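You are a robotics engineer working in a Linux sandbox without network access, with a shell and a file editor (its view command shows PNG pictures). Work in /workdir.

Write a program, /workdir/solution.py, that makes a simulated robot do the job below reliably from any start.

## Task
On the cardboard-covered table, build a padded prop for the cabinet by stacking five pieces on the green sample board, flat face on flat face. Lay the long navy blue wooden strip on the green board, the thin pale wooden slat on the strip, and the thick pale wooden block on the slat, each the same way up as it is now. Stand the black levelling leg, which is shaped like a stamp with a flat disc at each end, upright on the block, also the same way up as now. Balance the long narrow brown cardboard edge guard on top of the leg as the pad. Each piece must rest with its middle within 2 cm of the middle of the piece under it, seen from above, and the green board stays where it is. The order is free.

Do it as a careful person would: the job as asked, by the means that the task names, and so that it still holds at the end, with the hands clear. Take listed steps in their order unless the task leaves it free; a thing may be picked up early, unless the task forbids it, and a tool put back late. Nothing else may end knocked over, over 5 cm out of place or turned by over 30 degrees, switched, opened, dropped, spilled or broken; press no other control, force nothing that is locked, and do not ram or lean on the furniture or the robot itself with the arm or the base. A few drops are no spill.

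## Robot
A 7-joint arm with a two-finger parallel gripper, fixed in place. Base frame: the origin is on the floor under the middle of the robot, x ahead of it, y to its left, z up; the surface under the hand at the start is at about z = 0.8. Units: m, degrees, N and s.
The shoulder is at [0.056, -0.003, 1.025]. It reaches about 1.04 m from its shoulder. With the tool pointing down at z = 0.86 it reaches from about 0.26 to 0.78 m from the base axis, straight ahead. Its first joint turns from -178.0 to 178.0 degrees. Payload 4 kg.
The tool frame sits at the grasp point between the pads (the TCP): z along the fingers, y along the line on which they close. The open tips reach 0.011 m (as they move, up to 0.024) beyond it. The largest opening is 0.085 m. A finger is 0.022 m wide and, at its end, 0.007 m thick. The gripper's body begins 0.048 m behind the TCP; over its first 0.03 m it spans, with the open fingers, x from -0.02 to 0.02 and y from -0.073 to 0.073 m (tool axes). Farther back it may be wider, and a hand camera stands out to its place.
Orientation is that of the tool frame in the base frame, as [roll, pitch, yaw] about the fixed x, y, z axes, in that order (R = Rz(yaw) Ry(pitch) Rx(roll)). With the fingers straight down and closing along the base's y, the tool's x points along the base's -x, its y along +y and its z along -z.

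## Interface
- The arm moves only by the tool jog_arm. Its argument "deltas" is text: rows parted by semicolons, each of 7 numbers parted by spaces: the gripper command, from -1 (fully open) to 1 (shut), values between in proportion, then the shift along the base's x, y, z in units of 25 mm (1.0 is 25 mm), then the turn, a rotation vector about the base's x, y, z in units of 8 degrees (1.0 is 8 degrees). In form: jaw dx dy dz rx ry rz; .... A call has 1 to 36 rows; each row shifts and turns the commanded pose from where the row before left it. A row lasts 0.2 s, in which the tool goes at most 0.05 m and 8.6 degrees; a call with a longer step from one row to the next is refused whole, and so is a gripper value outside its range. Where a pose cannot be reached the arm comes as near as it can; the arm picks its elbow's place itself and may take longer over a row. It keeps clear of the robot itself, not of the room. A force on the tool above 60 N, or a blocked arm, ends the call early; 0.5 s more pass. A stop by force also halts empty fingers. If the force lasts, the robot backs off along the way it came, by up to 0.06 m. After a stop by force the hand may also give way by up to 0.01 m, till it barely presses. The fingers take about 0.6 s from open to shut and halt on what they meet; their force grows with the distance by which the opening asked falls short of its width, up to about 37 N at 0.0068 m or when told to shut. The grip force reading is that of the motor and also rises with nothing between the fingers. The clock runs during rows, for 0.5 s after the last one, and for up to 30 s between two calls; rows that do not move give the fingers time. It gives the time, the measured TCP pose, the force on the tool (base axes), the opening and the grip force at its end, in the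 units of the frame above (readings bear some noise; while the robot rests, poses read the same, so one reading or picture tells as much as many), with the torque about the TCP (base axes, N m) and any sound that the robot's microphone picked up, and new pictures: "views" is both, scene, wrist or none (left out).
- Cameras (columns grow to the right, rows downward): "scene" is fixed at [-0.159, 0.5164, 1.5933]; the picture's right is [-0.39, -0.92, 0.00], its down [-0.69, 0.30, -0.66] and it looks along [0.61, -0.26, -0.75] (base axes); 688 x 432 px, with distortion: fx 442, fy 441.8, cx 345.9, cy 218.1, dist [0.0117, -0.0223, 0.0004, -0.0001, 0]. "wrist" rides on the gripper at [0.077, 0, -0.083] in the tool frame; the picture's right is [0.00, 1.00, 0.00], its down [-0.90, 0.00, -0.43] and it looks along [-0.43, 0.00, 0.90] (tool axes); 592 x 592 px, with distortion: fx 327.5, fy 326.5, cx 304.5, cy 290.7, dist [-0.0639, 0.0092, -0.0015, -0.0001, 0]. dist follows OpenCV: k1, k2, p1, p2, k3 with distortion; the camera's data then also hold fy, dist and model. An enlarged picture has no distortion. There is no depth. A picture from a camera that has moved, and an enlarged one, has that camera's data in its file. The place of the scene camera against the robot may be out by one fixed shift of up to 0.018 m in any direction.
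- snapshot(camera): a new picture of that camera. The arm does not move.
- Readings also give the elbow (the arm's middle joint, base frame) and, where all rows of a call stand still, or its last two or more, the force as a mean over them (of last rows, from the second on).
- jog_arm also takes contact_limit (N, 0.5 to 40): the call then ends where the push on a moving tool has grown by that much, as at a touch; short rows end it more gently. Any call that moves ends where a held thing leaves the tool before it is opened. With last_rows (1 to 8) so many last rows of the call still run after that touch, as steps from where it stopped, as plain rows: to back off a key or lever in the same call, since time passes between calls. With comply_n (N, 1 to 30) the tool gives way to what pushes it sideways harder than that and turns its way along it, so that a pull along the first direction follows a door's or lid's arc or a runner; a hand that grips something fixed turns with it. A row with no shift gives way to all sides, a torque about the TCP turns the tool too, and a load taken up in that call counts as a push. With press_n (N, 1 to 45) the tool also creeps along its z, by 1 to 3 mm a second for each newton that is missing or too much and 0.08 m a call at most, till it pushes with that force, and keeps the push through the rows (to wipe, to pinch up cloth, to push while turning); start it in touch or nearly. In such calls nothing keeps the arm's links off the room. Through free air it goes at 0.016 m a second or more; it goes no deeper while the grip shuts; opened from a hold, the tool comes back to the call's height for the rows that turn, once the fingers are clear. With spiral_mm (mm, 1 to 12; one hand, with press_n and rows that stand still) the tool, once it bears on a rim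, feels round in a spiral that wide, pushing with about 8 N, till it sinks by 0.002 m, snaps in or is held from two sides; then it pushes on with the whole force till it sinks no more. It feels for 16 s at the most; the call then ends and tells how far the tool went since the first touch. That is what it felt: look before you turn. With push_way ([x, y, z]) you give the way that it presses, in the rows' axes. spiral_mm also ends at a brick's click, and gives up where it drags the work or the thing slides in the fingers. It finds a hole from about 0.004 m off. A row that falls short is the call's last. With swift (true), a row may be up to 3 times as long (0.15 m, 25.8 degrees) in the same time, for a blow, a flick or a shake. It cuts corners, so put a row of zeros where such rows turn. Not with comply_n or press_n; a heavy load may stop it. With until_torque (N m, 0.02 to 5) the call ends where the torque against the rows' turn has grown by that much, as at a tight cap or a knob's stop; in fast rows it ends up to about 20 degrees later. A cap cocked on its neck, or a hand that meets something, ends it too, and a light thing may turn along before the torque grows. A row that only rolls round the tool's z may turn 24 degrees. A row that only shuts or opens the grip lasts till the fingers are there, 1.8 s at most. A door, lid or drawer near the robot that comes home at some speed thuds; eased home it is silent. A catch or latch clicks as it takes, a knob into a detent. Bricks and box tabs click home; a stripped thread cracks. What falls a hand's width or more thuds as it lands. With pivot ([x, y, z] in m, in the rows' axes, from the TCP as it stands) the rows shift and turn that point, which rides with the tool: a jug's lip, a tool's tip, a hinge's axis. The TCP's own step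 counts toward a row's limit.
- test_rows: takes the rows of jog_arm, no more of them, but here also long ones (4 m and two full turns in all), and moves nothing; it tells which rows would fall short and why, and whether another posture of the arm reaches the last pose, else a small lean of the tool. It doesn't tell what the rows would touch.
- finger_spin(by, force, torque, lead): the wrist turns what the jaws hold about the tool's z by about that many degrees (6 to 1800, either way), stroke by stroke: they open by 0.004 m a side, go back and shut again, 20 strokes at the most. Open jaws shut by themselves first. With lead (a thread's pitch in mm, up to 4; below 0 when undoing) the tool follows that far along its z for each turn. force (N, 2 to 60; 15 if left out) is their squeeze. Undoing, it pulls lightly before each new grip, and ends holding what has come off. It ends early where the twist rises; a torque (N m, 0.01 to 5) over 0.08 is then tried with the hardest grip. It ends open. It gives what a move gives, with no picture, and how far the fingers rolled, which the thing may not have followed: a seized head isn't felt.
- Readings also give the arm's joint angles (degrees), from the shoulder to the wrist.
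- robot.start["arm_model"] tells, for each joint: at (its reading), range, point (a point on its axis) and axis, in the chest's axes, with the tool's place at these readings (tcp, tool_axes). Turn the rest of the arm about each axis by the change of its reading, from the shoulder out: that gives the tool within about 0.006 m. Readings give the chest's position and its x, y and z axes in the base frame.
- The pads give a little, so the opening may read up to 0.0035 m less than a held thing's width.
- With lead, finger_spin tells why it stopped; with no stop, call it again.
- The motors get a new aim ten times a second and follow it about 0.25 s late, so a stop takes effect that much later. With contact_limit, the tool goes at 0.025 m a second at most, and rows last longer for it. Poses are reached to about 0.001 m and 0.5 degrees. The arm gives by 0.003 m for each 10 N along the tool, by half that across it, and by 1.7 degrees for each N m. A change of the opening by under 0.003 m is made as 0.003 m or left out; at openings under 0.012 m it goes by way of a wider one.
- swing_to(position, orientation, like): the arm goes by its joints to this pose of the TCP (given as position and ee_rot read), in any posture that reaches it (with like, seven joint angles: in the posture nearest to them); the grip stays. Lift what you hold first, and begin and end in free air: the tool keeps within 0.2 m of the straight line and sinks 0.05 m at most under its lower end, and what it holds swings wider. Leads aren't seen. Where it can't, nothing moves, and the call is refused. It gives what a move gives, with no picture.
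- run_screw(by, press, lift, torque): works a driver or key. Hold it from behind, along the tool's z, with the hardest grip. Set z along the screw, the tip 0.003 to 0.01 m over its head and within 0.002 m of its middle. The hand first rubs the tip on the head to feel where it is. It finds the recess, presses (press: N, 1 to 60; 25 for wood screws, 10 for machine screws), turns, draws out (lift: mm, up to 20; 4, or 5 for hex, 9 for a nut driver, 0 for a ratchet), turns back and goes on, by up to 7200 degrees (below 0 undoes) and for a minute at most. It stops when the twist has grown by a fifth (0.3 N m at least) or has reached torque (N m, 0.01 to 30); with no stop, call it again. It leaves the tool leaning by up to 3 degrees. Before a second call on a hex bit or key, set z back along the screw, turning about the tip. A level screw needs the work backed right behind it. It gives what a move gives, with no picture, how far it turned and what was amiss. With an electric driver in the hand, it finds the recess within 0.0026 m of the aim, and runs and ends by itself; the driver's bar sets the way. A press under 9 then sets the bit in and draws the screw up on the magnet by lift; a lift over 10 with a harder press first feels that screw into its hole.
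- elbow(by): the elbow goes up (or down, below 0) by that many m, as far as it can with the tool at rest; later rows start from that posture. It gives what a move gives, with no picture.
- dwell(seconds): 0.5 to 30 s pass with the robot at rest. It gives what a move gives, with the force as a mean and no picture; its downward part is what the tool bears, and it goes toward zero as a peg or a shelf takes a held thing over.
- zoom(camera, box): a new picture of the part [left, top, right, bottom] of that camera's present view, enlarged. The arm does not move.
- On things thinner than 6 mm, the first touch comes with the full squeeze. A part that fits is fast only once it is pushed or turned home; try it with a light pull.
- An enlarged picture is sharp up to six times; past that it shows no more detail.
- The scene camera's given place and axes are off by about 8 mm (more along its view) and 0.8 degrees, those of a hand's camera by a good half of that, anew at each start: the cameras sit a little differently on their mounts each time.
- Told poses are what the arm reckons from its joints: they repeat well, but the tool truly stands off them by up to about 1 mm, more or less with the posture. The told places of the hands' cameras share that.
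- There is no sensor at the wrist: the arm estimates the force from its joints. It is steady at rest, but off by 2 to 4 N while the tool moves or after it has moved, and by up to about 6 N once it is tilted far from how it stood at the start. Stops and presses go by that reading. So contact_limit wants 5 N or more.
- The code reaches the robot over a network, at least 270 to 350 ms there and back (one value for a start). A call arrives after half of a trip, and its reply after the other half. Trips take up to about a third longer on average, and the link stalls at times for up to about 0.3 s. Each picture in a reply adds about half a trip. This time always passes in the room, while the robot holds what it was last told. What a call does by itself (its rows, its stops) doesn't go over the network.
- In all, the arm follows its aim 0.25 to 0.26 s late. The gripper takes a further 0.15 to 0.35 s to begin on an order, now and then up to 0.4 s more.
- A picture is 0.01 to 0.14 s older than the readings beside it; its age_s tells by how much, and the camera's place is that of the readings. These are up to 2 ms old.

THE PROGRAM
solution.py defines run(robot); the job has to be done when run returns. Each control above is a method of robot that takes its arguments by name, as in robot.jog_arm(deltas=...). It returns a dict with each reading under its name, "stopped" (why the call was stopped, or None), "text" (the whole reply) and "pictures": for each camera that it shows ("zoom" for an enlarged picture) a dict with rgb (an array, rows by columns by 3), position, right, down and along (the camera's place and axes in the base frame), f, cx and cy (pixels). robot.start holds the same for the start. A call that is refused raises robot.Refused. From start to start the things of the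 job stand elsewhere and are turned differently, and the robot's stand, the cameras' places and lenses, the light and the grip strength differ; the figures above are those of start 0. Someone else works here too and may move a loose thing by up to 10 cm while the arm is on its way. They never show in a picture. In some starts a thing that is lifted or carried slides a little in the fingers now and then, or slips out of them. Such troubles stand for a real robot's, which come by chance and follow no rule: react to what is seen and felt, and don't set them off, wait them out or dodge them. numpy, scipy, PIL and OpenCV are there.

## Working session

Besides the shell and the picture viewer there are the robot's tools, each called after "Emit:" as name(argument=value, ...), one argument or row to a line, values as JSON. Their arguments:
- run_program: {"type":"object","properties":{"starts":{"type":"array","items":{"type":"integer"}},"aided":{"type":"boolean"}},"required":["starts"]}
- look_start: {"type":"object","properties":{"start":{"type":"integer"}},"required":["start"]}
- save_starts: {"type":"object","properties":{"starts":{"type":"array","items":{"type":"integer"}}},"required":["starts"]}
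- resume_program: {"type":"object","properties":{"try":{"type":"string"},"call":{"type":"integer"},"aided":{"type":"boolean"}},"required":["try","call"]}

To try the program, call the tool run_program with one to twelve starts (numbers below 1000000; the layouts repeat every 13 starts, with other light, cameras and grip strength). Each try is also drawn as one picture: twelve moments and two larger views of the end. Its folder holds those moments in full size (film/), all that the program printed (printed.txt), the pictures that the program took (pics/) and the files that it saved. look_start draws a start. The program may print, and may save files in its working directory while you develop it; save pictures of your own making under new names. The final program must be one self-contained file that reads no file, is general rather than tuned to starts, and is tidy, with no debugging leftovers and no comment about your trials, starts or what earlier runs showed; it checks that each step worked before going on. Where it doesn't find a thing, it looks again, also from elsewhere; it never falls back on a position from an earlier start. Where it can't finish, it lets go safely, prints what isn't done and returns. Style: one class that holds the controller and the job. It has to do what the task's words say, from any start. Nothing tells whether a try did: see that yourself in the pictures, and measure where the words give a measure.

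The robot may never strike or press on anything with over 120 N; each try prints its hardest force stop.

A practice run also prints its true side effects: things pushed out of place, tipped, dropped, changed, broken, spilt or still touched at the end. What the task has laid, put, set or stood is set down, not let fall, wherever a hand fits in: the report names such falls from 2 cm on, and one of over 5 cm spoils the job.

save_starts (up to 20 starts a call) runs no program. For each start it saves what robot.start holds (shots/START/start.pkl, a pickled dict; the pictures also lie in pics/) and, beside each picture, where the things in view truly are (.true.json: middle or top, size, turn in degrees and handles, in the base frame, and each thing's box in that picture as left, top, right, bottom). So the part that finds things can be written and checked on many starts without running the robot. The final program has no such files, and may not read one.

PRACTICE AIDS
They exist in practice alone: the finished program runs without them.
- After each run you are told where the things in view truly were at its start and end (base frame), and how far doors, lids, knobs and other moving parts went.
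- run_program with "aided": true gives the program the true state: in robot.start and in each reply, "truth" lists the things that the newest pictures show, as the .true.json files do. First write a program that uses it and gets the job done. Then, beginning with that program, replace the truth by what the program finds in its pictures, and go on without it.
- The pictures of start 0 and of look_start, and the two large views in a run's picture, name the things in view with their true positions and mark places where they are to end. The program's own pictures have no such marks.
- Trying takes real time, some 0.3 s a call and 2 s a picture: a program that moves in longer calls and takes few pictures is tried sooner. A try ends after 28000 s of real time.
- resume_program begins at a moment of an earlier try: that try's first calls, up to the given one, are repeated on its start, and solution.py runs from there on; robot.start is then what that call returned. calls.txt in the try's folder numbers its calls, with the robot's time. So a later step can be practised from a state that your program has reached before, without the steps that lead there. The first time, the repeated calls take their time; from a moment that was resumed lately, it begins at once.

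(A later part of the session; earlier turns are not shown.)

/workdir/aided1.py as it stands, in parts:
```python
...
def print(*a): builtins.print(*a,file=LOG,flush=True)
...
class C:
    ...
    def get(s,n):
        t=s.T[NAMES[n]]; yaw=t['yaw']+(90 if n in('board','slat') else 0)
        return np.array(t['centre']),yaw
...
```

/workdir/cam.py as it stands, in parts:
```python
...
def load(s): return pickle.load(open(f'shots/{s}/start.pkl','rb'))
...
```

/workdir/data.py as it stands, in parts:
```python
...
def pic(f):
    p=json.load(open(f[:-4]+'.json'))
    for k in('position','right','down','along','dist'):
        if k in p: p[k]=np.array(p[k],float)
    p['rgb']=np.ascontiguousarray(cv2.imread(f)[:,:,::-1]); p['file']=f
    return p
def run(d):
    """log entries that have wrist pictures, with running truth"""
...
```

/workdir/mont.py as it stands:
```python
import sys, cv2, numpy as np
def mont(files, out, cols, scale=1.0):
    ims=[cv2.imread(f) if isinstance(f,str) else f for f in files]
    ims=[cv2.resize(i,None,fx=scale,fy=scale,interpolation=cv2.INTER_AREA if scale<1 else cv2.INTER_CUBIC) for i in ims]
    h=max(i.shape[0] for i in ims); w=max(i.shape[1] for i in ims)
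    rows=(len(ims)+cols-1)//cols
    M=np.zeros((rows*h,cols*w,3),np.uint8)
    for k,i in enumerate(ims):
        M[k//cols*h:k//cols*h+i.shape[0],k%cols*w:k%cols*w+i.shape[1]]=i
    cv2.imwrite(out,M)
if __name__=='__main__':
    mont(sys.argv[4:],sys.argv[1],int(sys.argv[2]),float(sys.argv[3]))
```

View /workdir/v/a.png

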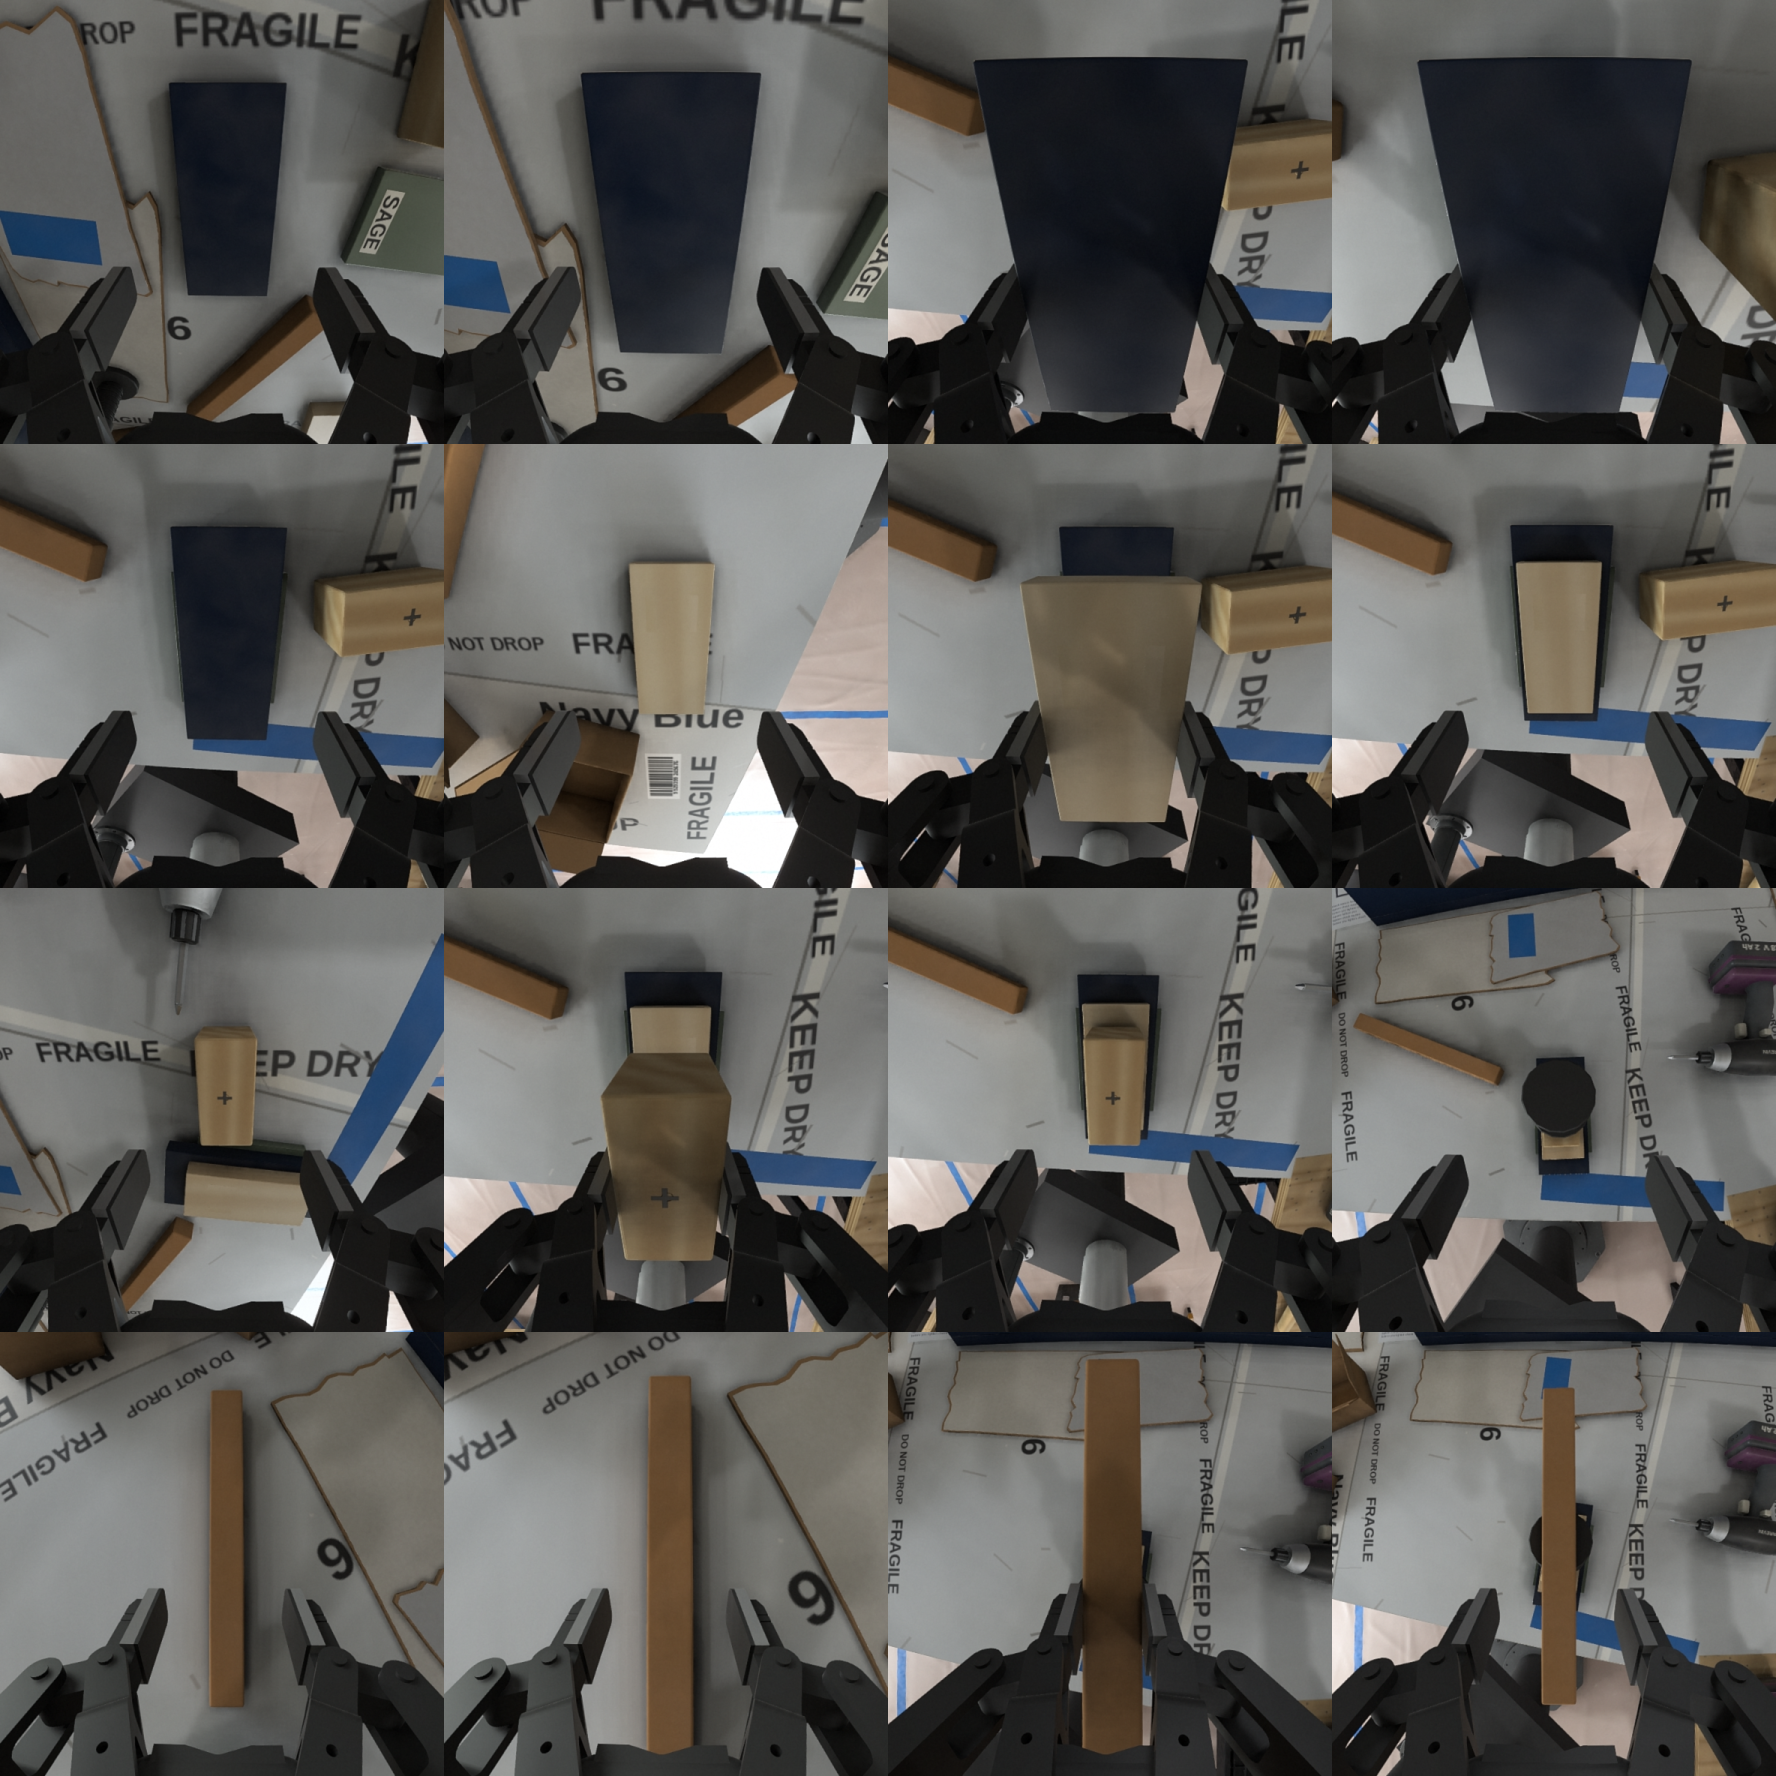

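```bash
mkdir -p /workdir/src && cd /workdir && cat > src/a_geom.py <<'E'
"""Stacks strip, slat, block, levelling leg and edge guard on the green sample board.

The hand camera finds each piece by colour and measures it by fitting its known
outline. Grips and paths are chosen by reach and clearance, and every step is
checked by sight or touch before the next one begins.
"""
from types import SimpleNamespace

import cv2
import numpy as np
from scipy import ndimage
from scipy.optimize import least_squares
from scipy.spatial.transform import Rotation

UP = np.array([0.0, 0.0, 1.0])


# ---------------------------------------------------------------- poses (4 x 4)

def turn(axis, degrees):
    """Rotation matrix about the axis 'x', 'y' or 'z'."""
    return rotation(np.eye(3)["xyz".index(axis)] * np.radians(degrees))


def rotation(vector):
    return cv2.Rodrigues(np.asarray(vector, float))[0]


def rotation_vector(matrix):
    return Rotation.from_matrix(matrix).as_rotvec()


def pose(axes=np.eye(3), place=(0, 0, 0)):
    result = np.eye(4)
    result[:3, :3], result[:3, 3] = axes, place
    return result


def shifted(frame, shift):
    return pose(frame[:3, :3], frame[:3, 3] + shift)


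def to_outer(frame, points):
    return points @ frame[:3, :3].T + frame[:3, 3]


def to_inner(frame, points):
    return (points - frame[:3, 3]) @ frame[:3, :3]


def unit(vectors):
    return vectors / (np.linalg.norm(vectors, axis=-1, keepdims=True) + 1e-12)


def wrap(degrees, period=360):
    return (degrees + period / 2) % period - period / 2


def heading(vector):
    return np.degrees(np.arctan2(vector[1], vector[0]))


def direction(degrees):
    return turn("z", degrees)[:, 0]


def gap(first, second):
    """Distance between the origins of two poses, seen from above."""
    return np.linalg.norm(first[:2, 3] - second[:2, 3])


def tool_axes(yaw, lean):
    """Fingers down, camera on the side `yaw`, fingertips leaning towards that side."""
    return turn("z", yaw) @ turn("y", -lean) @ np.diag([1.0, -1.0, -1.0])


# ---------------------------------------------------------------- solids

def prism(outline, low, high):
    """Convex upright prism: corners, face planes, and edges with their two faces."""
    outline = np.asarray(outline, float)
    n = len(outline)
    side = np.roll(outline, -1, 0) - outline
    normals = np.vstack([unit(np.c_[side[:, 1], -side[:, 0], np.zeros(n)]), -UP, UP])
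    corners = np.r_[np.c_[outline, np.full(n, low)], np.c_[outline, np.full(n, high)]]
    edges = []
    for i in range(n):
        j = (i + 1) % n
        edges += [(i, j, i, n), (n + i, n + j, i, n + 1), (j, n + j, i, j)]
    return SimpleNamespace(corners=corners, normals=normals, edges=np.array(edges),
                           offsets=(corners @ normals.T).max(0))


def box(x, y, z):
    (x0, x1), (y0, y1) = sorted(x), sorted(y)
    return prism([(x0, y0), (x1, y0), (x1, y1), (x0, y1)], *z)


def cylinder(radius, low, high):
    return prism([radius * direction(a)[:2] for a in range(0, 360, 20)], low, high)


def distance_to(parts, points):
    """Signed distance from a solid (a lower bound off its corners)."""
    return np.min([(points @ p.normals.T - p.offsets).max(-1) for p in parts], 0)


def first_hit(parts, origin, rays):
    """How many ray lengths from the origin each ray meets the solid (inf if never)."""
    hit = np.full(len(rays), np.inf)
    for part in parts:
        rate = rays @ part.normals.T + 1e-12
        reach = (part.offsets - part.normals @ origin) / rate
        enter = np.where(rate < 0, reach, 0).max(1)
        leave = np.where(rate > 0, reach, np.inf).min(1)
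        hit = np.where(enter < leave, np.minimum(hit, enter), hit)
    return hit


def edge_points(parts, step):
    """Points along all edges of a solid."""
    points = []
    for part in parts:
        for a, b in part.corners[part.edges[:, :2]]:
            points.append(np.linspace(a, b, int(np.linalg.norm(b - a) / step) + 2))
    return np.unique(np.vstack(points).round(4), axis=0)


def make_piece(size, colour, spread, parts=None):
    half = np.array(size) / 2
    parts = parts or [box(*zip(-half, half))]
    return SimpleNamespace(size=size, parts=parts, points=edge_points(parts, 0.015),
                           colour=np.array(colour), spread=np.array(spread))


# From the bottom of the stack up. A piece's frame lies in its middle, x along it and
# z up. Colours are log brightness, log red/green and log blue/green against the table.
PIECES = {
    "board": make_piece((0.12, 0.09, 0.012), (-0.45, -0.08, -0.13), (0.5, 0.045, 0.07)),
    "strip": make_piece((0.18, 0.076, 0.019), (-1.3, -0.14, 0.25), (0.4, 0.13, 0.2)),
    "slat": make_piece((0.13, 0.06, 0.019), (0.0, 0.10, -0.17), (0.6, 0.06, 0.08)),
    "block": make_piece((0.09, 0.044, 0.06), (-0.25, 0.17, -0.29), (0.65, 0.07, 0.11)),
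    "leg": make_piece((0.072, 0.072, 0.102), (-1.2, 0.0, 0.01), (0.45, 0.08, 0.09), [
        cylinder(0.036, -0.051, -0.044), cylinder(0.017, -0.044, -0.001),
        cylinder(0.020, -0.001, 0.045), cylinder(0.030, 0.045, 0.051)]),
    "guard": make_piece((0.27, 0.028, 0.026), (-0.5, 0.29, -0.33), (0.6, 0.08, 0.12)),
}
ORDER = list(PIECES)


def bottom(name, frame):
    return to_outer(frame, PIECES[name].points)[:, 2].min()


def top(name, frame):
    return to_outer(frame, PIECES[name].points)[:, 2].max()


def resting(name, axes, place, level):
    """Pose of a piece with these axes that rests at `level` over `place`."""
    return pose(axes, (*place[:2], level - bottom(name, pose(axes))))


# ---------------------------------------------------------------- the hand

FULL_OPENING = 0.085


def tip_reach(opening):
    """How far the fingertips stand beyond the TCP; the fingers move on an arc."""
    return np.sqrt(0.0571 ** 2 - (opening / 2 - 0.005) ** 2) - 0.032


def gripper(opening):
    """Fingers, knuckles, links and palm in the tool frame."""
    half, tip = opening / 2, tip_reach(opening)
    parts = [box((-0.02, 0.02), (-0.04, 0.04), (-0.1, -0.055))]
    for s in (1, -1):
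        parts += [
            box((-0.011, 0.011), (s * half, s * (half + 0.008)), (tip - 0.04, tip)),
            box((-0.011, 0.011), (s * half, s * (half + 0.015)), (tip - 0.04, tip - 0.012)),
            box((-0.015, 0.015), (s * half, s * (half + 0.032)), (tip - 0.058, tip - 0.037)),
            box((-0.02, 0.02), (s * min(half, 0.03), s * 0.073), (-0.1, tip - 0.056))]
    return parts


WRIST_POINTS = edge_points([
    cylinder(0.046, -0.31, -0.095), box((-0.056, -0.03), (-0.017, 0.017), (-0.122, -0.082)),
    box((0.03, 0.097), (-0.02, 0.02), (-0.117, -0.083)),
    box((0.03, 0.078), (-0.046, 0.046), (-0.172, -0.132))], 0.025)


def hand_points(opening):
    return np.vstack([edge_points(gripper(opening), 0.012), WRIST_POINTS])

E
cat > src/b_view.py <<'E'

# ---------------------------------------------------------------- pictures

def make_view(picture, tool, opening):
    """A hand-camera picture with its camera model and a mask of what the hand hides."""
    lens = np.array([[picture["f"], 0, picture["cx"]],
                     [0, picture.get("fy", picture["f"]), picture["cy"]], [0, 0, 1.0]])
    told = pose(np.column_stack([picture[k] for k in ("right", "down", "along")]),
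                picture["position"])
    light = np.log(cv2.GaussianBlur(picture["rgb"].astype(np.float32), (0, 0), 0.7) + 12)
    red, green, blue = cv2.split(light)
    view = SimpleNamespace(
        rgb=picture["rgb"], raw=cv2.merge([green, red - green, blue - green]), colour=None,
        lens=lens, dist=np.array(picture.get("dist", np.zeros(5)), float),
        told=told, camera=told, tool=tool)
    rows, columns = green.shape
    coarse = np.stack(np.meshgrid(np.arange(1.5, columns, 4), np.arange(1.5, rows, 4)), -1)
    view.coarse_rays = rays_of(view, coarse.reshape(-1, 2))
    view.coarse_shape = coarse.shape[:2]
    view.opening = opening
    view.free = 1 - covered(view, gripper(opening), tool, 5)
    return view


def rays_of(view, pixels):
    """Rays through pixels, in the camera's frame."""
    flat = cv2.undistortPoints(np.asarray(pixels, float)[:, None], view.lens, view.dist)[:, 0]
    return np.c_[flat, np.ones(len(flat))]


def project(view, points):
    """Pixels of points in the base frame; far outside the picture where not in view."""
    local = to_inner(view.camera, points)
    x, y = (local[..., i] / np.maximum(local[..., 2], 1e-6) for i in (0, 1))
    r2 = np.minimum(x * x + y * y, 3.0)
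    k1, k2, p1, p2 = view.dist[:4]
    radial = 1 + r2 * (k1 + r2 * k2)
    u = x * radial + 2 * p1 * x * y + p2 * (r2 + 2 * x * x)
    v = y * radial + 2 * p2 * x * y + p1 * (r2 + 2 * y * y)
    pixels = np.stack([u, v], -1) * view.lens[[0, 1], [0, 1]] + view.lens[:2, 2]
    pixels[r2 >= 3.0] = -1000
    return pixels


def sample(image, pixels):
    """The image at an array of pixels with two leading axes; zero outside."""
    return cv2.remap(image, pixels.astype(np.float32), None, cv2.INTER_LINEAR)


def covered(view, parts, frame, margin):
    """Mask of the pixels that a solid covers, widened by `margin` coarse cells."""
    camera = np.linalg.inv(frame) @ view.camera
    hit = first_hit(parts, camera[:3, 3], view.coarse_rays @ camera[:3, :3].T)
    mask = np.isfinite(hit).reshape(view.coarse_shape).astype(np.float32)
    mask = cv2.dilate(mask, np.ones((margin, margin), np.uint8))
    return cv2.resize(mask, view.rgb.shape[1::-1], interpolation=cv2.INTER_NEAREST)


def table_tint(views, level):
    """Tint of the light, as the commonest chroma among the bright pixels near the arm."""
    chroma = []
    for view in views:
        raw, free = view.raw[::4, ::4].reshape(-1, 3), view.free[::4, ::4].ravel() > 0
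        raw = raw[free & (raw[:, 0] > 4.2) & (raw[:, 0] < 5.45)]
        chroma.append(raw[:, 1:])
    chroma = np.vstack(chroma)
    counts, a, b = np.histogram2d(*chroma.T, 60, [(-0.3, 0.3)] * 2)
    i, j = np.unravel_index(ndimage.gaussian_filter(counts, 1).argmax(), counts.shape)
    return np.median(chroma[np.abs(chroma - (a[i], b[j])).max(1) < 0.04], 0)


def balance(view, tint):
    """Sets the view's colours against the table's brightness and tint."""
    raw = view.raw[::4, ::4][view.free[::4, ::4] > 0]
    grey = raw[(np.abs(raw[:, 1:] - tint).max(1) < 0.05) & (raw[:, 0] > 4.2), 0]
    white = np.percentile(grey, 60) if len(grey) > 300 else 5.0
    view.colour = view.raw - np.array([white, *tint], np.float32)


def likeness(name, colour):
    """From 0 to 1: how much colours look like the piece."""
    piece = PIECES[name]
    off = (((colour - piece.colour) / piece.spread) ** 2).sum(-1)
    return (1 / (1 + (off / 1.5) ** 3)).astype(np.float32)


def calibrate(views, level):
    """Error of the camera's mount, and the table's height, from marks seen twice."""
    sift, matcher = cv2.SIFT_create(1500, contrastThreshold=0.02), cv2.BFMatcher()
    marks, pairs = [], []
    for i, view in enumerate(views):
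        keys, looks = sift.detectAndCompute(cv2.cvtColor(view.rgb, cv2.COLOR_RGB2GRAY),
                                            view.free.astype(np.uint8))
        if len(keys) < 10:
            continue
        rays = rays_of(view, [key.pt for key in keys])
        spots = on_level(view.told[:3, 3], rays @ view.told[:3, :3].T, level)
        for j, rays_j, looks_j, spots_j in marks:
            near = (np.linalg.norm(spots[:, None] - spots_j, axis=2) < 0.04).astype(np.uint8)
            for m in matcher.knnMatch(looks, looks_j, 2, mask=near):
                if len(m) == 2 and m[0].distance < min(250, 0.7 * m[1].distance):
                    pairs.append((i, j, rays[m[0].queryIdx], rays_j[m[0].trainIdx]))
        marks.append((i, rays, looks, spots))
    if len(pairs) < 60:
        return None
    first, second, rays_first, rays_second = map(np.array, zip(*pairs))
    told = np.array([view.told for view in views])

    def misfit(x):
        cameras = told @ pose(rotation(x[3:6]), x[:3])
        a, b = (on_level(cameras[i, :3, 3], np.einsum("nij,nj->ni", cameras[i, :3, :3], rays), x[6])
                for i, rays in ((first, rays_first), (second, rays_second)))
        return np.r_[(a - b).ravel(), 0.1 * x[:3], 0.05 * x[3:6]]

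    x = np.r_[np.zeros(6), level]
    for scale in (0.006, 0.002, 0.001):
        x = least_squares(misfit, x, loss="cauchy", f_scale=scale, x_scale=0.01).x
    return pose(rotation(x[3:6]), x[:3]), x[6]


def on_level(origin, rays, level):
    """Where rays meet a level plane, as x and y."""
    return origin[..., :2] + rays[..., :2] * ((level - origin[..., 2:]) / rays[..., 2:])

E
cat > build.sh <<'E'
cd /workdir && cat src/[a-z]_*.py > sol.py
E
cat > off.py <<'E'
import data,prep,pickle,os,numpy as np,cv2
from sol import *
np.set_printoptions(precision=4,suppress=True,linewidth=200)
RUNS=prep.RUNS
def toolof(e): return pose(Rotation.from_euler('xyz',e['ee_rot'],degrees=True).as_matrix(),e['position'])
def raw(e): return make_view(data.pic(e['wf']),toolof(e),e['grip_width'])
CAL=pickle.load(open('cal2.pkl','rb')) if os.path.exists('cal2.pkl') else {}
def view(d,e):
    m,z,t=CAL[d]; v=raw(e); v.camera=v.told@m; balance(v,t); return v
def true(n,t):
    yaw=t['yaw']+(90 if n in('board','slat') else 0)
    return pose(turn('z',yaw),t['centre'])
def flat(n,t): return t is not None and abs(t['tilt']-(90 if n=='slat' else 0))<2
def draw(v,items,im=None,col=(0,255,0)):
    im=v.rgb[:,:,::-1].copy() if im is None else im
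    for n,T in items:
        for p in PIECES[n].parts:
            c=project(v,to_outer(T,p.corners))
            for a,b in p.edges[:,:2]:
                if min(c[a].min(),c[b].min())>-900: cv2.line(im,tuple((c[a]*16).astype(int)),tuple((c[b]*16).astype(int)),col,1,cv2.LINE_AA,4)
    return im
if __name__=='__main__':
    for d in RUNS:
        V=[raw(e) for e in data.run(d) if e['tag']=='survey']
        m,z=calibrate(V,0.8); t=table_tint(V,z); CAL[d]=(m,z,t); print(d,m[:3,3]*1000,np.degrees(rotation_vector(m[:3,:3])),z,t)
    CAL['runs/006_start5']=CAL['runs/005_start5']
    pickle.dump(CAL,open('cal2.pkl','wb'))
E
sh build.sh && python3 off.py && python3 - <<'E'
from off import *
import mont
d='runs/005_start3'; L=data.run(d); ims=[]
for i in (3,9,13,23,33,41,49,53):
    v=view(d,L[i]); im=draw(v,[(n,true(n,t)) for n,t in L[i]['T'].items() if flat(n,t)])
    im[v.free<0.5,2]+=60; ims.append(im)
mont.mont(ims,'v/a.png',4,0.8)
E
```

```text
runs/004_start0 [0.7296 0.1548 5.4148] [0.2178 0.4362 0.0446] 0.7989866580461518 [-0.0532 -0.0017]
runs/005_start1 [-1.8871 -6.795  -1.0622] [-0.1793 -0.0372 -0.0244] 0.8002749363963182 [-0.0112 -0.0543]
runs/005_start2 [ 1.6745 -4.9764 -9.7375] [ 0.0157  0.336  -0.1787] 0.8006790963629626 [ 0.0435 -0.0477]
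runs/005_start3 [ 3.82   -0.8079  4.6871] [-0.2017 -0.5807 -0.1064] 0.8006034755399511 [-0.0049 -0.0177]
runs/005_start4 [-0.0166 -0.4449  7.0201] [-0.1367  0.5831  0.2092] 0.7993858324251325 [ 0.0243 -0.0598]
runs/005_start5 [ 2.2511 -4.3938  7.3755] [-0.212   0.3864 -0.265 ] 0.8010655153974733 [ 0.0031 -0.0463]
runs/005_start6 [ 1.2502 -2.0756  9.8193] [0.1101 0.3329 0.088 ] 0.799806926354791 [ 0.0196 -0.0221]
runs/005_start7 [-3.6943  1.6018  1.3868] [0.2064 0.2931 0.2382] 0.8009775836886674 [ 0.0126 -0.0253]
runs/005_start8 [-4.804   3.1718 10.6364] [0.1476 0.1898 0.1418] 0.7996430908829728 [ 0.0398 -0.0543]
runs/005_start9 [ 3.3357 -4.2554  1.8697] [-0.2948 -0.4518  0.0453] 0.8008751213560674 [ 0.0068 -0.0508]
runs/005_start10 [5.8345 3.0314 1.3438] [ 0.2907 -0.4773  0.0715] 0.79889795113107 [ 0.0146 -0.06  ]
runs/005_start11 [ 3.974   1.8405 -2.0975] [ 0.0373 -0.1574 -0.1432] 0.799968125587084 [-0.0017 -0.0677]
runs/005_start12 [-1.3008  3.7681 -6.8251] [-0.0676 -0.0177  0.4904] 0.8012399238788106 [ 0.0386 -0.0468]
```

View /workdir/v/a.png

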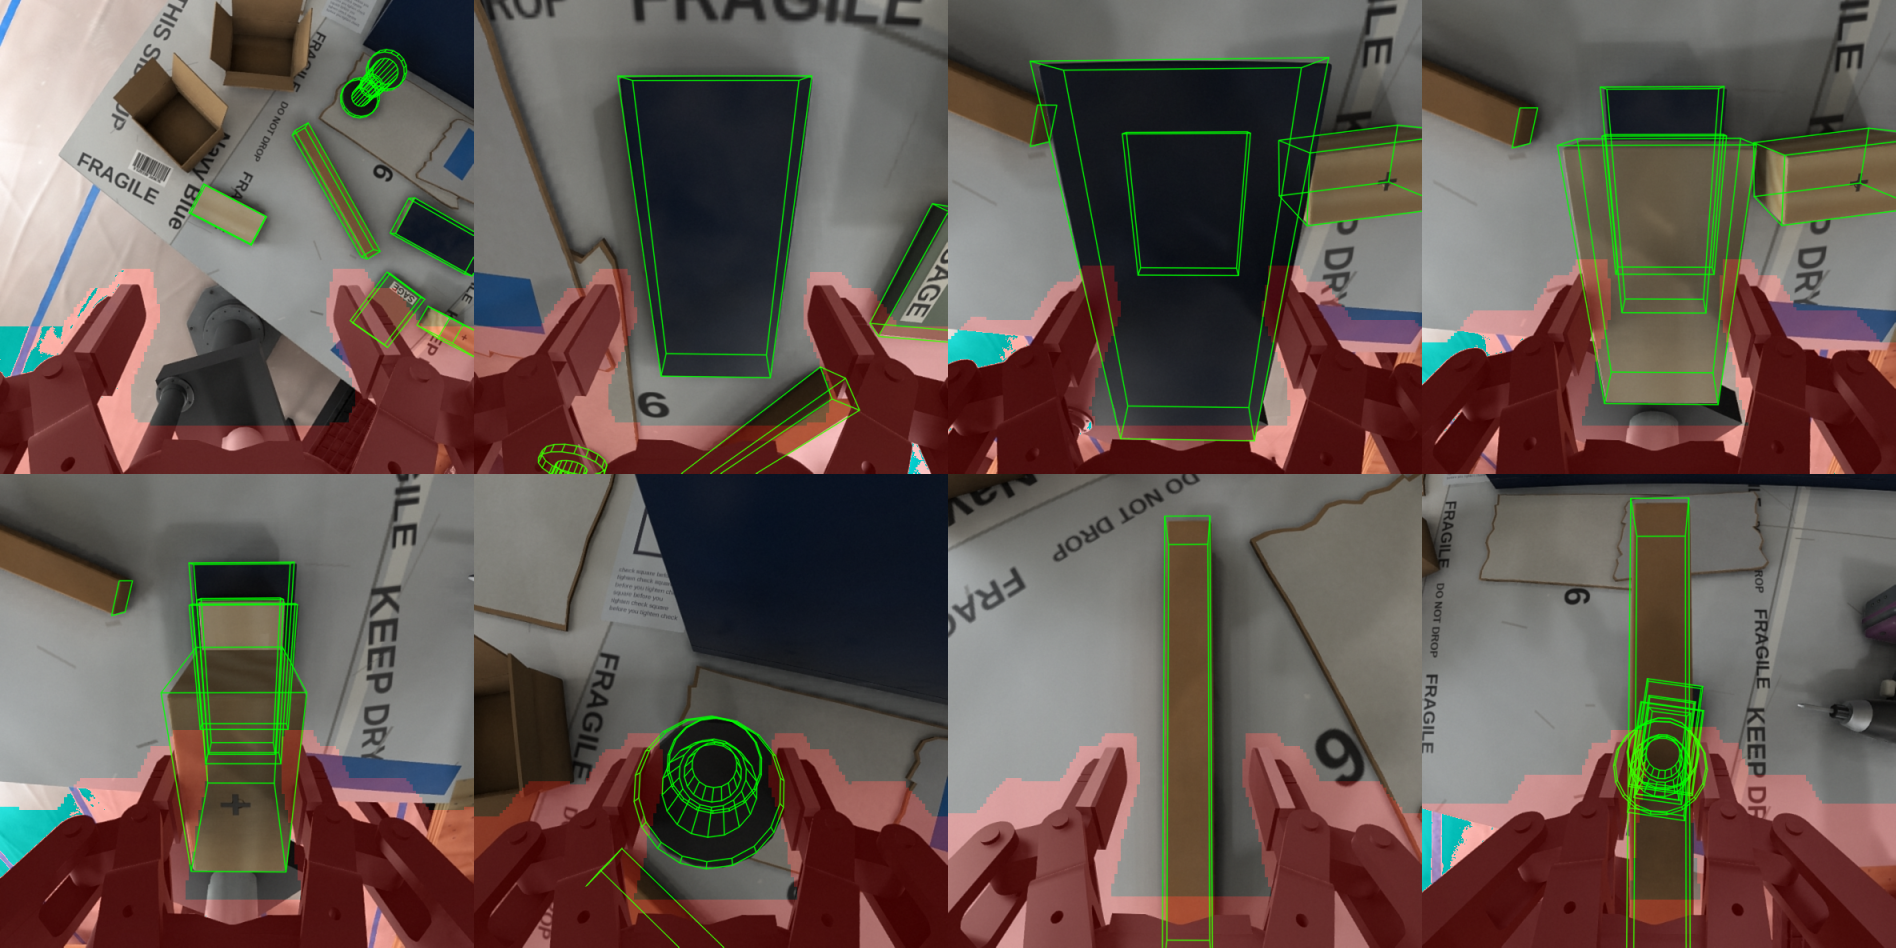

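```bash
cd /workdir && cat > cs.py <<'E'
from off import *
import collections
S=collections.defaultdict(list)
for d in RUNS[::2]:
    for e in data.run(d)[1::2]:
        v=view(d,e); items={n:true(n,t) for n,t in e['T'].items() if flat(n,t)}
        hits={}
        for n,T in items.items():
            c=np.linalg.inv(T)@v.camera; hits[n]=first_hit(PIECES[n].parts,c[:3,3],v.coarse_rays@c[:3,:3].T)
        H=np.array(list(hits.values())); k=H.argmin(0); ok=np.isfinite(H.min(0))
        col=v.colour[2::4,2::4]; fr=v.free[2::4,2::4]>0
        for i,n in enumerate(hits):
            m=cv2.erode(((k==i)&ok).reshape(148,148).astype(np.uint8),np.ones((3,3)))>0
            c=col[m&fr]
            if len(c)>30:
                held=e['tag'].split()[0] in('near','grip','lift','carry','carry2','low','release') and e['tag'].endswith(n)
                S[n,held].append(c[np.random.choice(len(c),60)])
for k in sorted(S):
    c=np.vstack(S[k]); print(k,len(c),'like',likeness(k[0],c).mean().round(2)); print(np.percentile(c,[3,15,50,85,97],axis=0).T.round(2))
import matplotlib; matplotlib.use('Agg'); import matplotlib.pyplot as plt
f,ax=plt.subplots(1,3,figsize=(18,7))
for n in PIECES:
    c=np.vstack(S[n,False]+S[n,True]); c=c[np.random.choice(len(c),2500)]
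    for a,(i,j) in zip(ax,((1,2),(0,1),(0,2))): a.plot(c[:,i],c[:,j],'.',ms=2,label=n)
ax[0].legend(markerscale=5); plt.tight_layout(); plt.savefig('v/a.png',dpi=90)
E
python3 cs.py
```

```text
('block', False) 4140 like 0.94
[[-0.87 -0.6  -0.21 -0.06  0.14]
 [ 0.11  0.13  0.16  0.19  0.2 ]
 [-0.32 -0.31 -0.28 -0.25 -0.23]]
('block', True) 2280 like 0.96
[[-0.78 -0.59 -0.36 -0.2  -0.09]
 [ 0.13  0.14  0.16  0.19  0.2 ]
 [-0.31 -0.3  -0.27 -0.25 -0.21]]
('board', False) 2640 like 0.83
[[-0.98 -0.6  -0.4  -0.26  0.07]
 [-0.09 -0.08 -0.07 -0.04  0.02]
 [-0.17 -0.16 -0.14 -0.11 -0.05]]
('guard', False) 8580 like 0.93
[[-1.29 -0.75 -0.51 -0.39 -0.28]
 [ 0.2   0.26  0.28  0.29  0.3 ]
 [-0.38 -0.37 -0.35 -0.32 -0.22]]
('guard', True) 1620 like 0.94
[[-1.11 -0.85 -0.62 -0.48 -0.41]
 [ 0.21  0.26  0.28  0.29  0.3 ]
 [-0.39 -0.37 -0.35 -0.32 -0.24]]
('leg', False) 2520 like 0.81
[[-1.8  -1.6  -1.37 -1.15 -0.91]
 [-0.02 -0.    0.01  0.05  0.1 ]
 [-0.09 -0.04 -0.01  0.01  0.03]]
('leg', True) 1560 like 0.96
[[-1.56 -1.46 -1.29 -1.12 -1.05]
 [-0.02 -0.    0.01  0.03  0.05]
 [-0.05 -0.03 -0.01  0.01  0.03]]
('slat', False) 4380 like 0.81
[[-1.25 -0.43 -0.07  0.13  0.31]
 [ 0.03  0.07  0.1   0.12  0.14]
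 [-0.23 -0.21 -0.18 -0.11 -0.05]]
('slat', True) 1680 like 0.96
[[-0.47 -0.32 -0.16 -0.06  0.05]
 [ 0.07  0.08  0.1   0.11  0.13]
 [-0.21 -0.2  -0.18 -0.15 -0.12]]
('strip', False) 6420 like 0.79
[[-1.71 -1.57 -1.41 -1.27 -0.77]
 [-0.22 -0.15 -0.08 -0.03  0.02]
 [-0.    0.12  0.18  0.26  0.32]]
('strip', True) 1680 like 0.85
[[-1.55 -1.43 -1.27 -1.06 -0.75]
 [-0.18 -0.12 -0.08 -0.05 -0.02]
 [ 0.07  0.13  0.18  0.24  0.29]]Traceback (most recent call last):
  File "/workdir/cs.py", line 20, in <module>
    import matplotlib; matplotlib.use('Agg'); import matplotlib.pyplot as plt
    ^^^^^^^^^^^^^^^^^
ModuleNotFoundError: No module named 'matplotlib'
```

```bash
cd /workdir && python3 - <<'E'
import re
s=open('src/a_geom.py').read()
s=s.replace('''(-1.3, -0.14, 0.25), (0.4, 0.13, 0.2)),''','''(-1.35, -0.1, 0.2), (0.5, 0.11, 0.14),
                        bare_faces=[1, 3]),''')
s=s.replace('(-1.2, 0.0, 0.01), (0.45, 0.08, 0.09)','(-1.35, 0.015, -0.01), (0.55, 0.07, 0.08)')
s=s.replace('(0.0, 0.10, -0.17), (0.6, 0.06, 0.08)','(-0.1, 0.10, -0.17), (0.65, 0.055, 0.08)')
s=s.replace('(-0.25, 0.17, -0.29), (0.65, 0.07, 0.11)','(-0.35, 0.165, -0.28), (0.7, 0.06, 0.08)')
s=s.replace('(-0.5, 0.29, -0.33), (0.6, 0.08, 0.12)','(-0.65, 0.28, -0.34), (0.7, 0.075, 0.11)')
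s=s.replace('(-0.45, -0.08, -0.13), (0.5, 0.045, 0.07)','(-0.5, -0.07, -0.135), (0.6, 0.045, 0.06)')
s=s.replace('''def make_piece(size, colour, spread, parts=None):''','''def make_piece(size, colour, spread, parts=None, bare_faces=()):''')
s=s.replace('''colour=np.array(colour), spread=np.array(spread))''','''colour=np.array(colour), spread=np.array(spread),
                           bare_faces=list(bare_faces))''')
s=s.replace('''    return SimpleNamespace(corners=corners, normals=normals, edges=np.array(edges),
                           offsets=(corners @ normals.T).max(0))''','''    heights = corners @ normals.T
    on_face = heights > heights.max(0) - 1e-9
    return SimpleNamespace(corners=corners, normals=normals, offsets=heights.max(0),
                           middles=on_face.T @ corners / on_face.sum(0)[:, None],
                           edges=np.array(edges))''')
open('src/a_geom.py','w').write(s)
E
cat > src/c_fit.py <<'E'

# ---------------------------------------------------------------- finding and measuring

def outline(name, frame, view, others):
    """Points on the piece's outline that the view shows, and their outward normals."""
    piece = PIECES[name]
    eye = to_inner(frame, view.camera[:3, 3])
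    points, normals = [], []
    for part in piece.parts:
        facing = part.normals @ eye > part.offsets
        facing[piece.bare_faces] = False
        a, b, f, g = part.edges[facing[part.edges[:, 2]] != facing[part.edges[:, 3]]].T
        start, along = part.corners[a], part.corners[b] - part.corners[a]
        normal = unit(np.cross(along, start - eye))
        inward = part.middles[np.where(facing[f], f, g)] - start
        normal *= -np.sign((normal * inward).sum(1, keepdims=True))
        count = np.maximum(1, (np.linalg.norm(along, axis=1) / 0.004).astype(int))
        edge = np.repeat(np.arange(len(a)), count)
        share = (np.arange(len(edge)) - (np.cumsum(count) - count)[edge] + 0.5) / count[edge]
        point, normal = start[edge] + share[:, None] * along[edge], normal[edge]
        rest = [p for p in piece.parts if p is not part]
        bare = np.isinf(first_hit(rest, eye, point + 0.002 * normal - eye))
        points.append(point[bare])
        normals.append(normal[bare])
    points, normals = to_outer(frame, np.vstack(points)), np.vstack(normals) @ frame[:3, :3].T
    shown = np.ones(len(points), bool)
    for side in (-0.002, 0.001):
        shown &= in_sight(view, points + side * normals, others)
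    return points[shown], normals[shown]


def in_sight(view, points, others):
    """Which points lie in the picture, hidden neither by the hand nor by other pieces."""
    if not len(points):
        return np.zeros(0, bool)
    seen = sample(view.free, project(view, points)[None])[0] > 0.99
    nearest = 1 - 0.005 / np.linalg.norm(points - view.camera[:3, 3], axis=1)
    for name, frame in others.items():
        eye = to_inner(frame, view.camera[:3, 3])
        seen &= first_hit(PIECES[name].parts, eye, to_inner(frame, points) - eye) > nearest
    return seen


def find_edges(name, view, points, normals, reach):
    """For outline points: the distance out to the pictured edge (nan if there is none),
    and the size of a pixel there."""
    pixels = project(view, points)
    across = (project(view, points + 0.001 * normals) - pixels) / 0.001
    scale = np.linalg.norm(across, axis=1)
    span = np.clip(reach * scale, 2.5, 45)
    steps = np.arange(-int(span.max()) - 5, int(span.max()) + 6)
    lines = pixels[:, None] + steps[:, None] * unit(across)[:, None]
    colour = sample(view.colour, lines)
    like = ndimage.uniform_filter1d(likeness(name, colour), 3, axis=1)
    rgb = np.exp(colour[..., :1] + np.concatenate([0 * colour[..., :1], colour[..., 1:]], -1))
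    change = rgb[:, 2:] - rgb[:, :-2]
    slope = np.linalg.norm(change - 0.6 * change.mean(-1, keepdims=True), axis=-1)
    before, here, after = slope[:, 2:-4], slope[:, 3:-3], slope[:, 4:-2]
    contrast = here / rgb[:, 4:-4].mean(-1)
    steps = steps[4:-4]
    score = (contrast / (contrast + 0.08) * like[:, 1:-7] * (1 - 0.85 * like[:, 7:-1])
             * (1 - 0.5 * (steps / span[:, None]) ** 2)
             * ((here >= before) & (here > after) & (np.abs(steps) <= span[:, None])
                & (sample(view.free, lines)[:, 4:-4] > 0.99)))
    best = np.arange(len(points)), score.argmax(1)
    peak = 0.5 * (before - after)[best] / np.minimum((before - 2 * here + after)[best], -1e-6)
    return np.where(score[best] > 0.1, (steps[best[1]] + peak) / scale, np.nan), 1 / scale


def fit(name, guess, views, others, freedom, reach=0.014, axes=np.eye(3)):
    """Fits the piece's outline to the views.

    `freedom` is how far the pose may stray from the guess: three shifts (m) along `axes`
    and three turns (degrees) about them. In the result, `match` is the share of the
    visible outline that lies on pictured edges, in the level direction where it is least,
    and `support` is the number of outline points that pin that direction down.
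    """
    spread = np.r_[freedom[:3], np.radians(freedom[3:])]
    prior = np.kron(np.eye(2), axes.T) / spread[:, None]
    frame = guess
    for span in (reach, reach, reach / 2, reach / 4, 0.002, 0.001):
        rows = []
        for view in views:
            points, normals = outline(name, frame, view, others)
            if len(points):
                offset, pixel = find_edges(name, view, points, normals, span)
                rows.append(np.c_[normals, np.cross(points - frame[:3, 3], normals), offset, pixel])
        if not rows:
            return SimpleNamespace(frame=guess, match=0.0, support=0.0, visible=0.0)
        rows = np.vstack(rows)
        found = np.isfinite(rows[:, 6])
        slopes, offset, noise = rows[found, :6], rows[found, 6], 0.0004 + 0.6 * rows[found, 7]
        strayed = np.r_[frame[:3, 3] - guess[:3, 3], rotation_vector(frame[:3, :3] @ guess[:3, :3].T)]
        step = np.zeros(6)
        for tolerance in (span, span / 2, span / 4, span / 8, 0):
            left = (offset - slopes @ step) / np.maximum(tolerance, 1.5 * noise)
            weight = 0.1 / noise ** 2 / (1 + left ** 2)
            step = np.linalg.solve(slopes.T * weight @ slopes + prior.T @ prior,
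                                   slopes.T @ (weight * offset) - prior.T @ prior @ strayed)
        frame = pose(rotation(step[3:]) @ frame[:3, :3], frame[:3, 3] + step[:3])
    good = np.abs(offset - slopes @ step) < 2 * noise
    ways = np.array([direction(heading(frame[:3, 0]) + a) for a in range(0, 180, 30)])
    visible = ((rows[:, :3] @ ways.T) ** 2).sum(0)
    matched = ((slopes[good, :3] @ ways.T) ** 2).sum(0)
    return SimpleNamespace(frame=frame, match=(matched / (visible + 0.5)).min(),
                           support=matched.min(), visible=visible.min())


def candidates(name, views, axes, level, middle, radius, others, count=3):
    """Likely poses of a piece that rests at `level` with these axes, turned any way."""
    cell, piece = 0.004, PIECES[name]
    grid = np.stack(np.meshgrid(*[np.arange(-radius - 0.15, radius + 0.15, cell)] * 2,
                                indexing="ij"), -1) + middle[:2]
    half = int((max(piece.size) / 2 + 0.03) / cell)
    patch = np.stack(np.meshgrid(*[np.arange(-half, half + 1) * cell] * 2, indexing="ij"), -1)
    base = resting(name, axes, (0, 0), level)
    heights = [to_outer(base, part.corners).mean(0)[2] for part in piece.parts]
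    heights = heights if np.ptp(heights) > 0.02 else [np.mean(heights)]
    slices = []
    for z in heights:
        total, seen = 0, 1e-6
        for view in views:
            pixels = project(view, np.dstack([grid, np.full(grid.shape[:2], z)]))
            free = sample(view.free, pixels)
            total = total + free * likeness(name, sample(view.colour, pixels))
            seen = seen + free
        slices.append((total / seen).astype(np.float32))
    yaws = [0] if len(heights) > 1 else np.arange(0, 360 if name == "leg" else 180, 6)
    scores = np.zeros((len(yaws), *grid.shape[:2]), np.float32)
    for score, yaw in zip(scores, yaws):
        frame = pose(turn("z", yaw)) @ base
        for z, picture in zip(heights, slices):
            inside = distance_to(piece.parts, to_inner(
                frame, np.dstack([patch, np.full(patch.shape[:2], z)]))) < 0
            away = ndimage.distance_transform_edt(~inside) * cell
            ring = (away > 0.006) & (away < 0.022)
            score += cv2.filter2D(picture, -1, inside / inside.sum() - ring / ring.sum())
    best = scores.max(0) / len(heights) * (np.linalg.norm(grid - middle[:2], axis=2) < radius)
    found = []
    while len(found) < count and best.max() > 0.25:
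        i = np.unravel_index(best.argmax(), best.shape)
        yaw = yaws[scores[:, i[0], i[1]].argmax()]
        found.append(resting(name, turn("z", yaw) @ axes, grid[i], level))
        best[np.linalg.norm(grid - grid[i], axis=2) < 0.03] = 0
    return found

E
sh build.sh && cat > t1.py <<'E'
from off import *
import time
REST=(0.05,0.05,0.003,1,1,20)
for d in RUNS:
    L=[e for e in data.run(d) if e['tag']=='survey']; V=[view(d,e) for e in L]; t0=time.time(); out=d[-7:]
    for n in PIECES:
        T=true(n,L[-1]['T'][n]); r=[]
        for c in candidates(n,V,np.eye(3),0.802,np.array([0.45,0.35]),0.55,{}):
            f=fit(n,c,V,{},REST); r.append(f)
        r.sort(key=lambda f:-f.match); f=r[0]
        e=(f.frame[:3,3]-T[:3,3])*1000
        out+=f' |{n} {e[0]:4.1f} {e[1]:4.1f} {e[2]:4.1f} {0 if n=="leg" else wrap(heading(f.frame[:3,0])-heading(T[:3,0]),180):4.1f} m{f.match:.2f}'+'/%.2f'%max([0]+[g.match for g in r[1:] if gap(g.frame,f.frame)>0.01])
    print(out,round(time.time()-t0,1))
E
python3 t1.py
```

```text
_start0 |board  1.3  0.6 -3.0 -0.3 m0.95/0.45 |strip  1.8  1.4 -2.1 -0.1 m0.95/0.06 |slat  0.3  1.8 -1.2  0.2 m0.97/0.10 |block  1.3  0.5 -1.4  0.6 m0.89/0.51 |leg  2.1  2.0 -1.7  0.0 m0.96/0.23 |guard  0.4  1.7 -3.3 -0.0 m0.93/0.14 1.9
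_start1 |board -0.3  0.2 -2.0  0.5 m0.88/0.43 |strip  1.5  1.1 -2.6  0.2 m0.93/0.12 |slat -0.8  0.2 -0.5  0.2 m0.88/0.12 |block  0.4  0.2 -1.8  0.2 m0.90/0.37 |leg  1.0  1.8 -1.9  0.0 m0.97/0.20 |guard  0.0  1.2 -2.1  0.1 m0.91/0.09 1.8
_start2 |board -0.7 -0.2 -1.3 -0.1 m0.87/0.43 |strip -0.7  1.3 -1.3 -0.0 m0.86/0.07 |slat -1.8 -0.5  0.3  0.2 m0.84/0.12 |block -0.7  0.6 -1.1  0.1 m0.97/0.34 |leg -0.7  0.4 -1.2  0.0 m0.97/0.22 |guard -1.4 -0.1 -2.1  0.1 m0.90/0.13 1.8
_start3 |board  1.6 -0.5 -1.0 -0.5 m0.90/0.42 |strip  1.7  0.2 -1.2  0.1 m0.94/0.06 |slat  1.5 -0.4 -0.5 -0.0 m0.99/0.01 |block  0.6 -0.3 -0.6  0.4 m0.90/0.42 |leg  1.8 -0.2 -1.1  0.0 m0.98/0.27 |guard  1.8 -0.5 -1.7 -0.0 m0.91/0.14 1.8
_start4 |board  0.3  0.9 -2.5 -0.1 m0.84/0.46 |strip  1.9  2.6 -2.7 -0.1 m0.88/0.06 |slat -0.2  1.5 -0.6  0.2 m0.98/0.11 |block -0.2  1.6 -2.2  0.1 m0.94/0.41 |leg  0.9  2.4 -2.0  0.0 m0.99/0.15 |guard  0.5  1.8 -2.9  0.0 m0.92/0.07 1.9
_start5 |board  0.2 -0.1 -1.1 -0.4 m0.96/0.46 |strip  2.0  1.0 -0.1 -0.1 m0.93/0.19 |slat -0.5  0.3 -0.1  0.1 m0.99/0.14 |block  1.0 -0.2  0.0  0.4 m0.97/0.40 |leg  1.0  0.6  0.5  0.0 m0.99/0.00 |guard  0.5  1.0 -0.8  0.0 m0.91/0.07 1.8
_start6 |board -1.0 -0.2 -2.1  0.5 m0.92/0.42 |strip  0.5  1.2 -1.7 -0.0 m0.86/0.05 |slat -1.7  0.8 -1.3  0.1 m0.79/0.06 |block -0.0  0.8 -1.2  0.3 m0.94/0.10 |leg -0.5  1.7 -1.5  0.0 m0.98/0.00 |guard -0.6  0.8 -2.4  0.1 m0.89/0.07 2.1
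_start7 |board  0.4 -0.4 -1.2 -0.3 m0.89/0.40 |strip  2.5 -0.4 -0.2 -0.1 m0.94/0.08 |slat  0.3  0.9 -0.1 -0.0 m0.97/0.09 |block  1.2 -1.4 -0.4  0.2 m0.95/0.22 |leg  2.1  1.6 -0.1  0.0 m0.97/0.33 |guard  1.5  0.5 -0.8 -0.1 m0.93/0.05 2.1
_start8 |board  0.1 -0.4 -2.0 -0.4 m0.85/0.47 |strip  0.1  0.2 -2.5 -0.0 m0.87/0.21 |slat -0.3 -0.4 -0.8 -0.0 m0.97/0.01 |block -0.2 -0.6 -2.5  0.3 m0.93/0.43 |leg -0.2  0.6 -2.1  0.0 m0.95/0.19 |guard  0.2 -0.4 -2.9  0.0 m0.91/0.19 2.1
_start9 |board  1.6 -1.1  0.0 -0.1 m0.87/0.53 |strip  1.3 -0.9 -0.3 -0.1 m0.88/0.06 |slat  0.8 -1.0 -0.2 -0.0 m0.96/0.11 |block  1.2 -2.2 -0.1  0.2 m0.92/0.15 |leg  1.3 -0.5 -1.7  0.0 m0.98/0.23 |guard  1.4 -0.8 -1.3 -0.0 m0.91/0.07 2.1
start10 |board  3.3 -0.7 -2.2 -0.2 m0.89/0.45 |strip  3.9 -0.2 -1.6 -0.3 m0.92/0.20 |slat  2.6  1.1 -2.0 -0.0 m0.97/0.01 |block  2.3 -0.9 -1.3  0.3 m0.91/0.38 |leg  4.4  1.8 -2.1  0.0 m0.98/0.12 |guard  2.7  0.7 -2.2 -0.1 m0.93/0.06 2.1
start11 |board  0.9 -0.0 -0.8 -0.4 m0.94/0.39 |strip  0.3  0.5 -1.9  0.0 m0.75/0.08 |slat -1.3 -0.2 -0.7  0.1 m0.99/0.13 |block -0.1  0.9 -1.0  0.3 m0.97/0.30 |leg -0.3  0.8 -2.2  0.0 m0.98/0.22 |guard -0.5  0.8 -2.4  0.1 m0.97/0.06 2.0
start12 |board  1.6 -1.2 -0.3 -0.2 m0.87/0.42 |strip  1.5 -1.1 -0.4  0.1 m0.94/0.03 |slat  1.1 -0.8  0.5  0.1 m0.89/0.03 |block  1.4 -0.9 -0.6  0.2 m0.89/0.34 |leg  1.9 -1.3 -0.7  0.0 m0.98/0.21 |guard  1.7 -0.9 -1.5 -0.0 m0.91/0.05 2.0
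```

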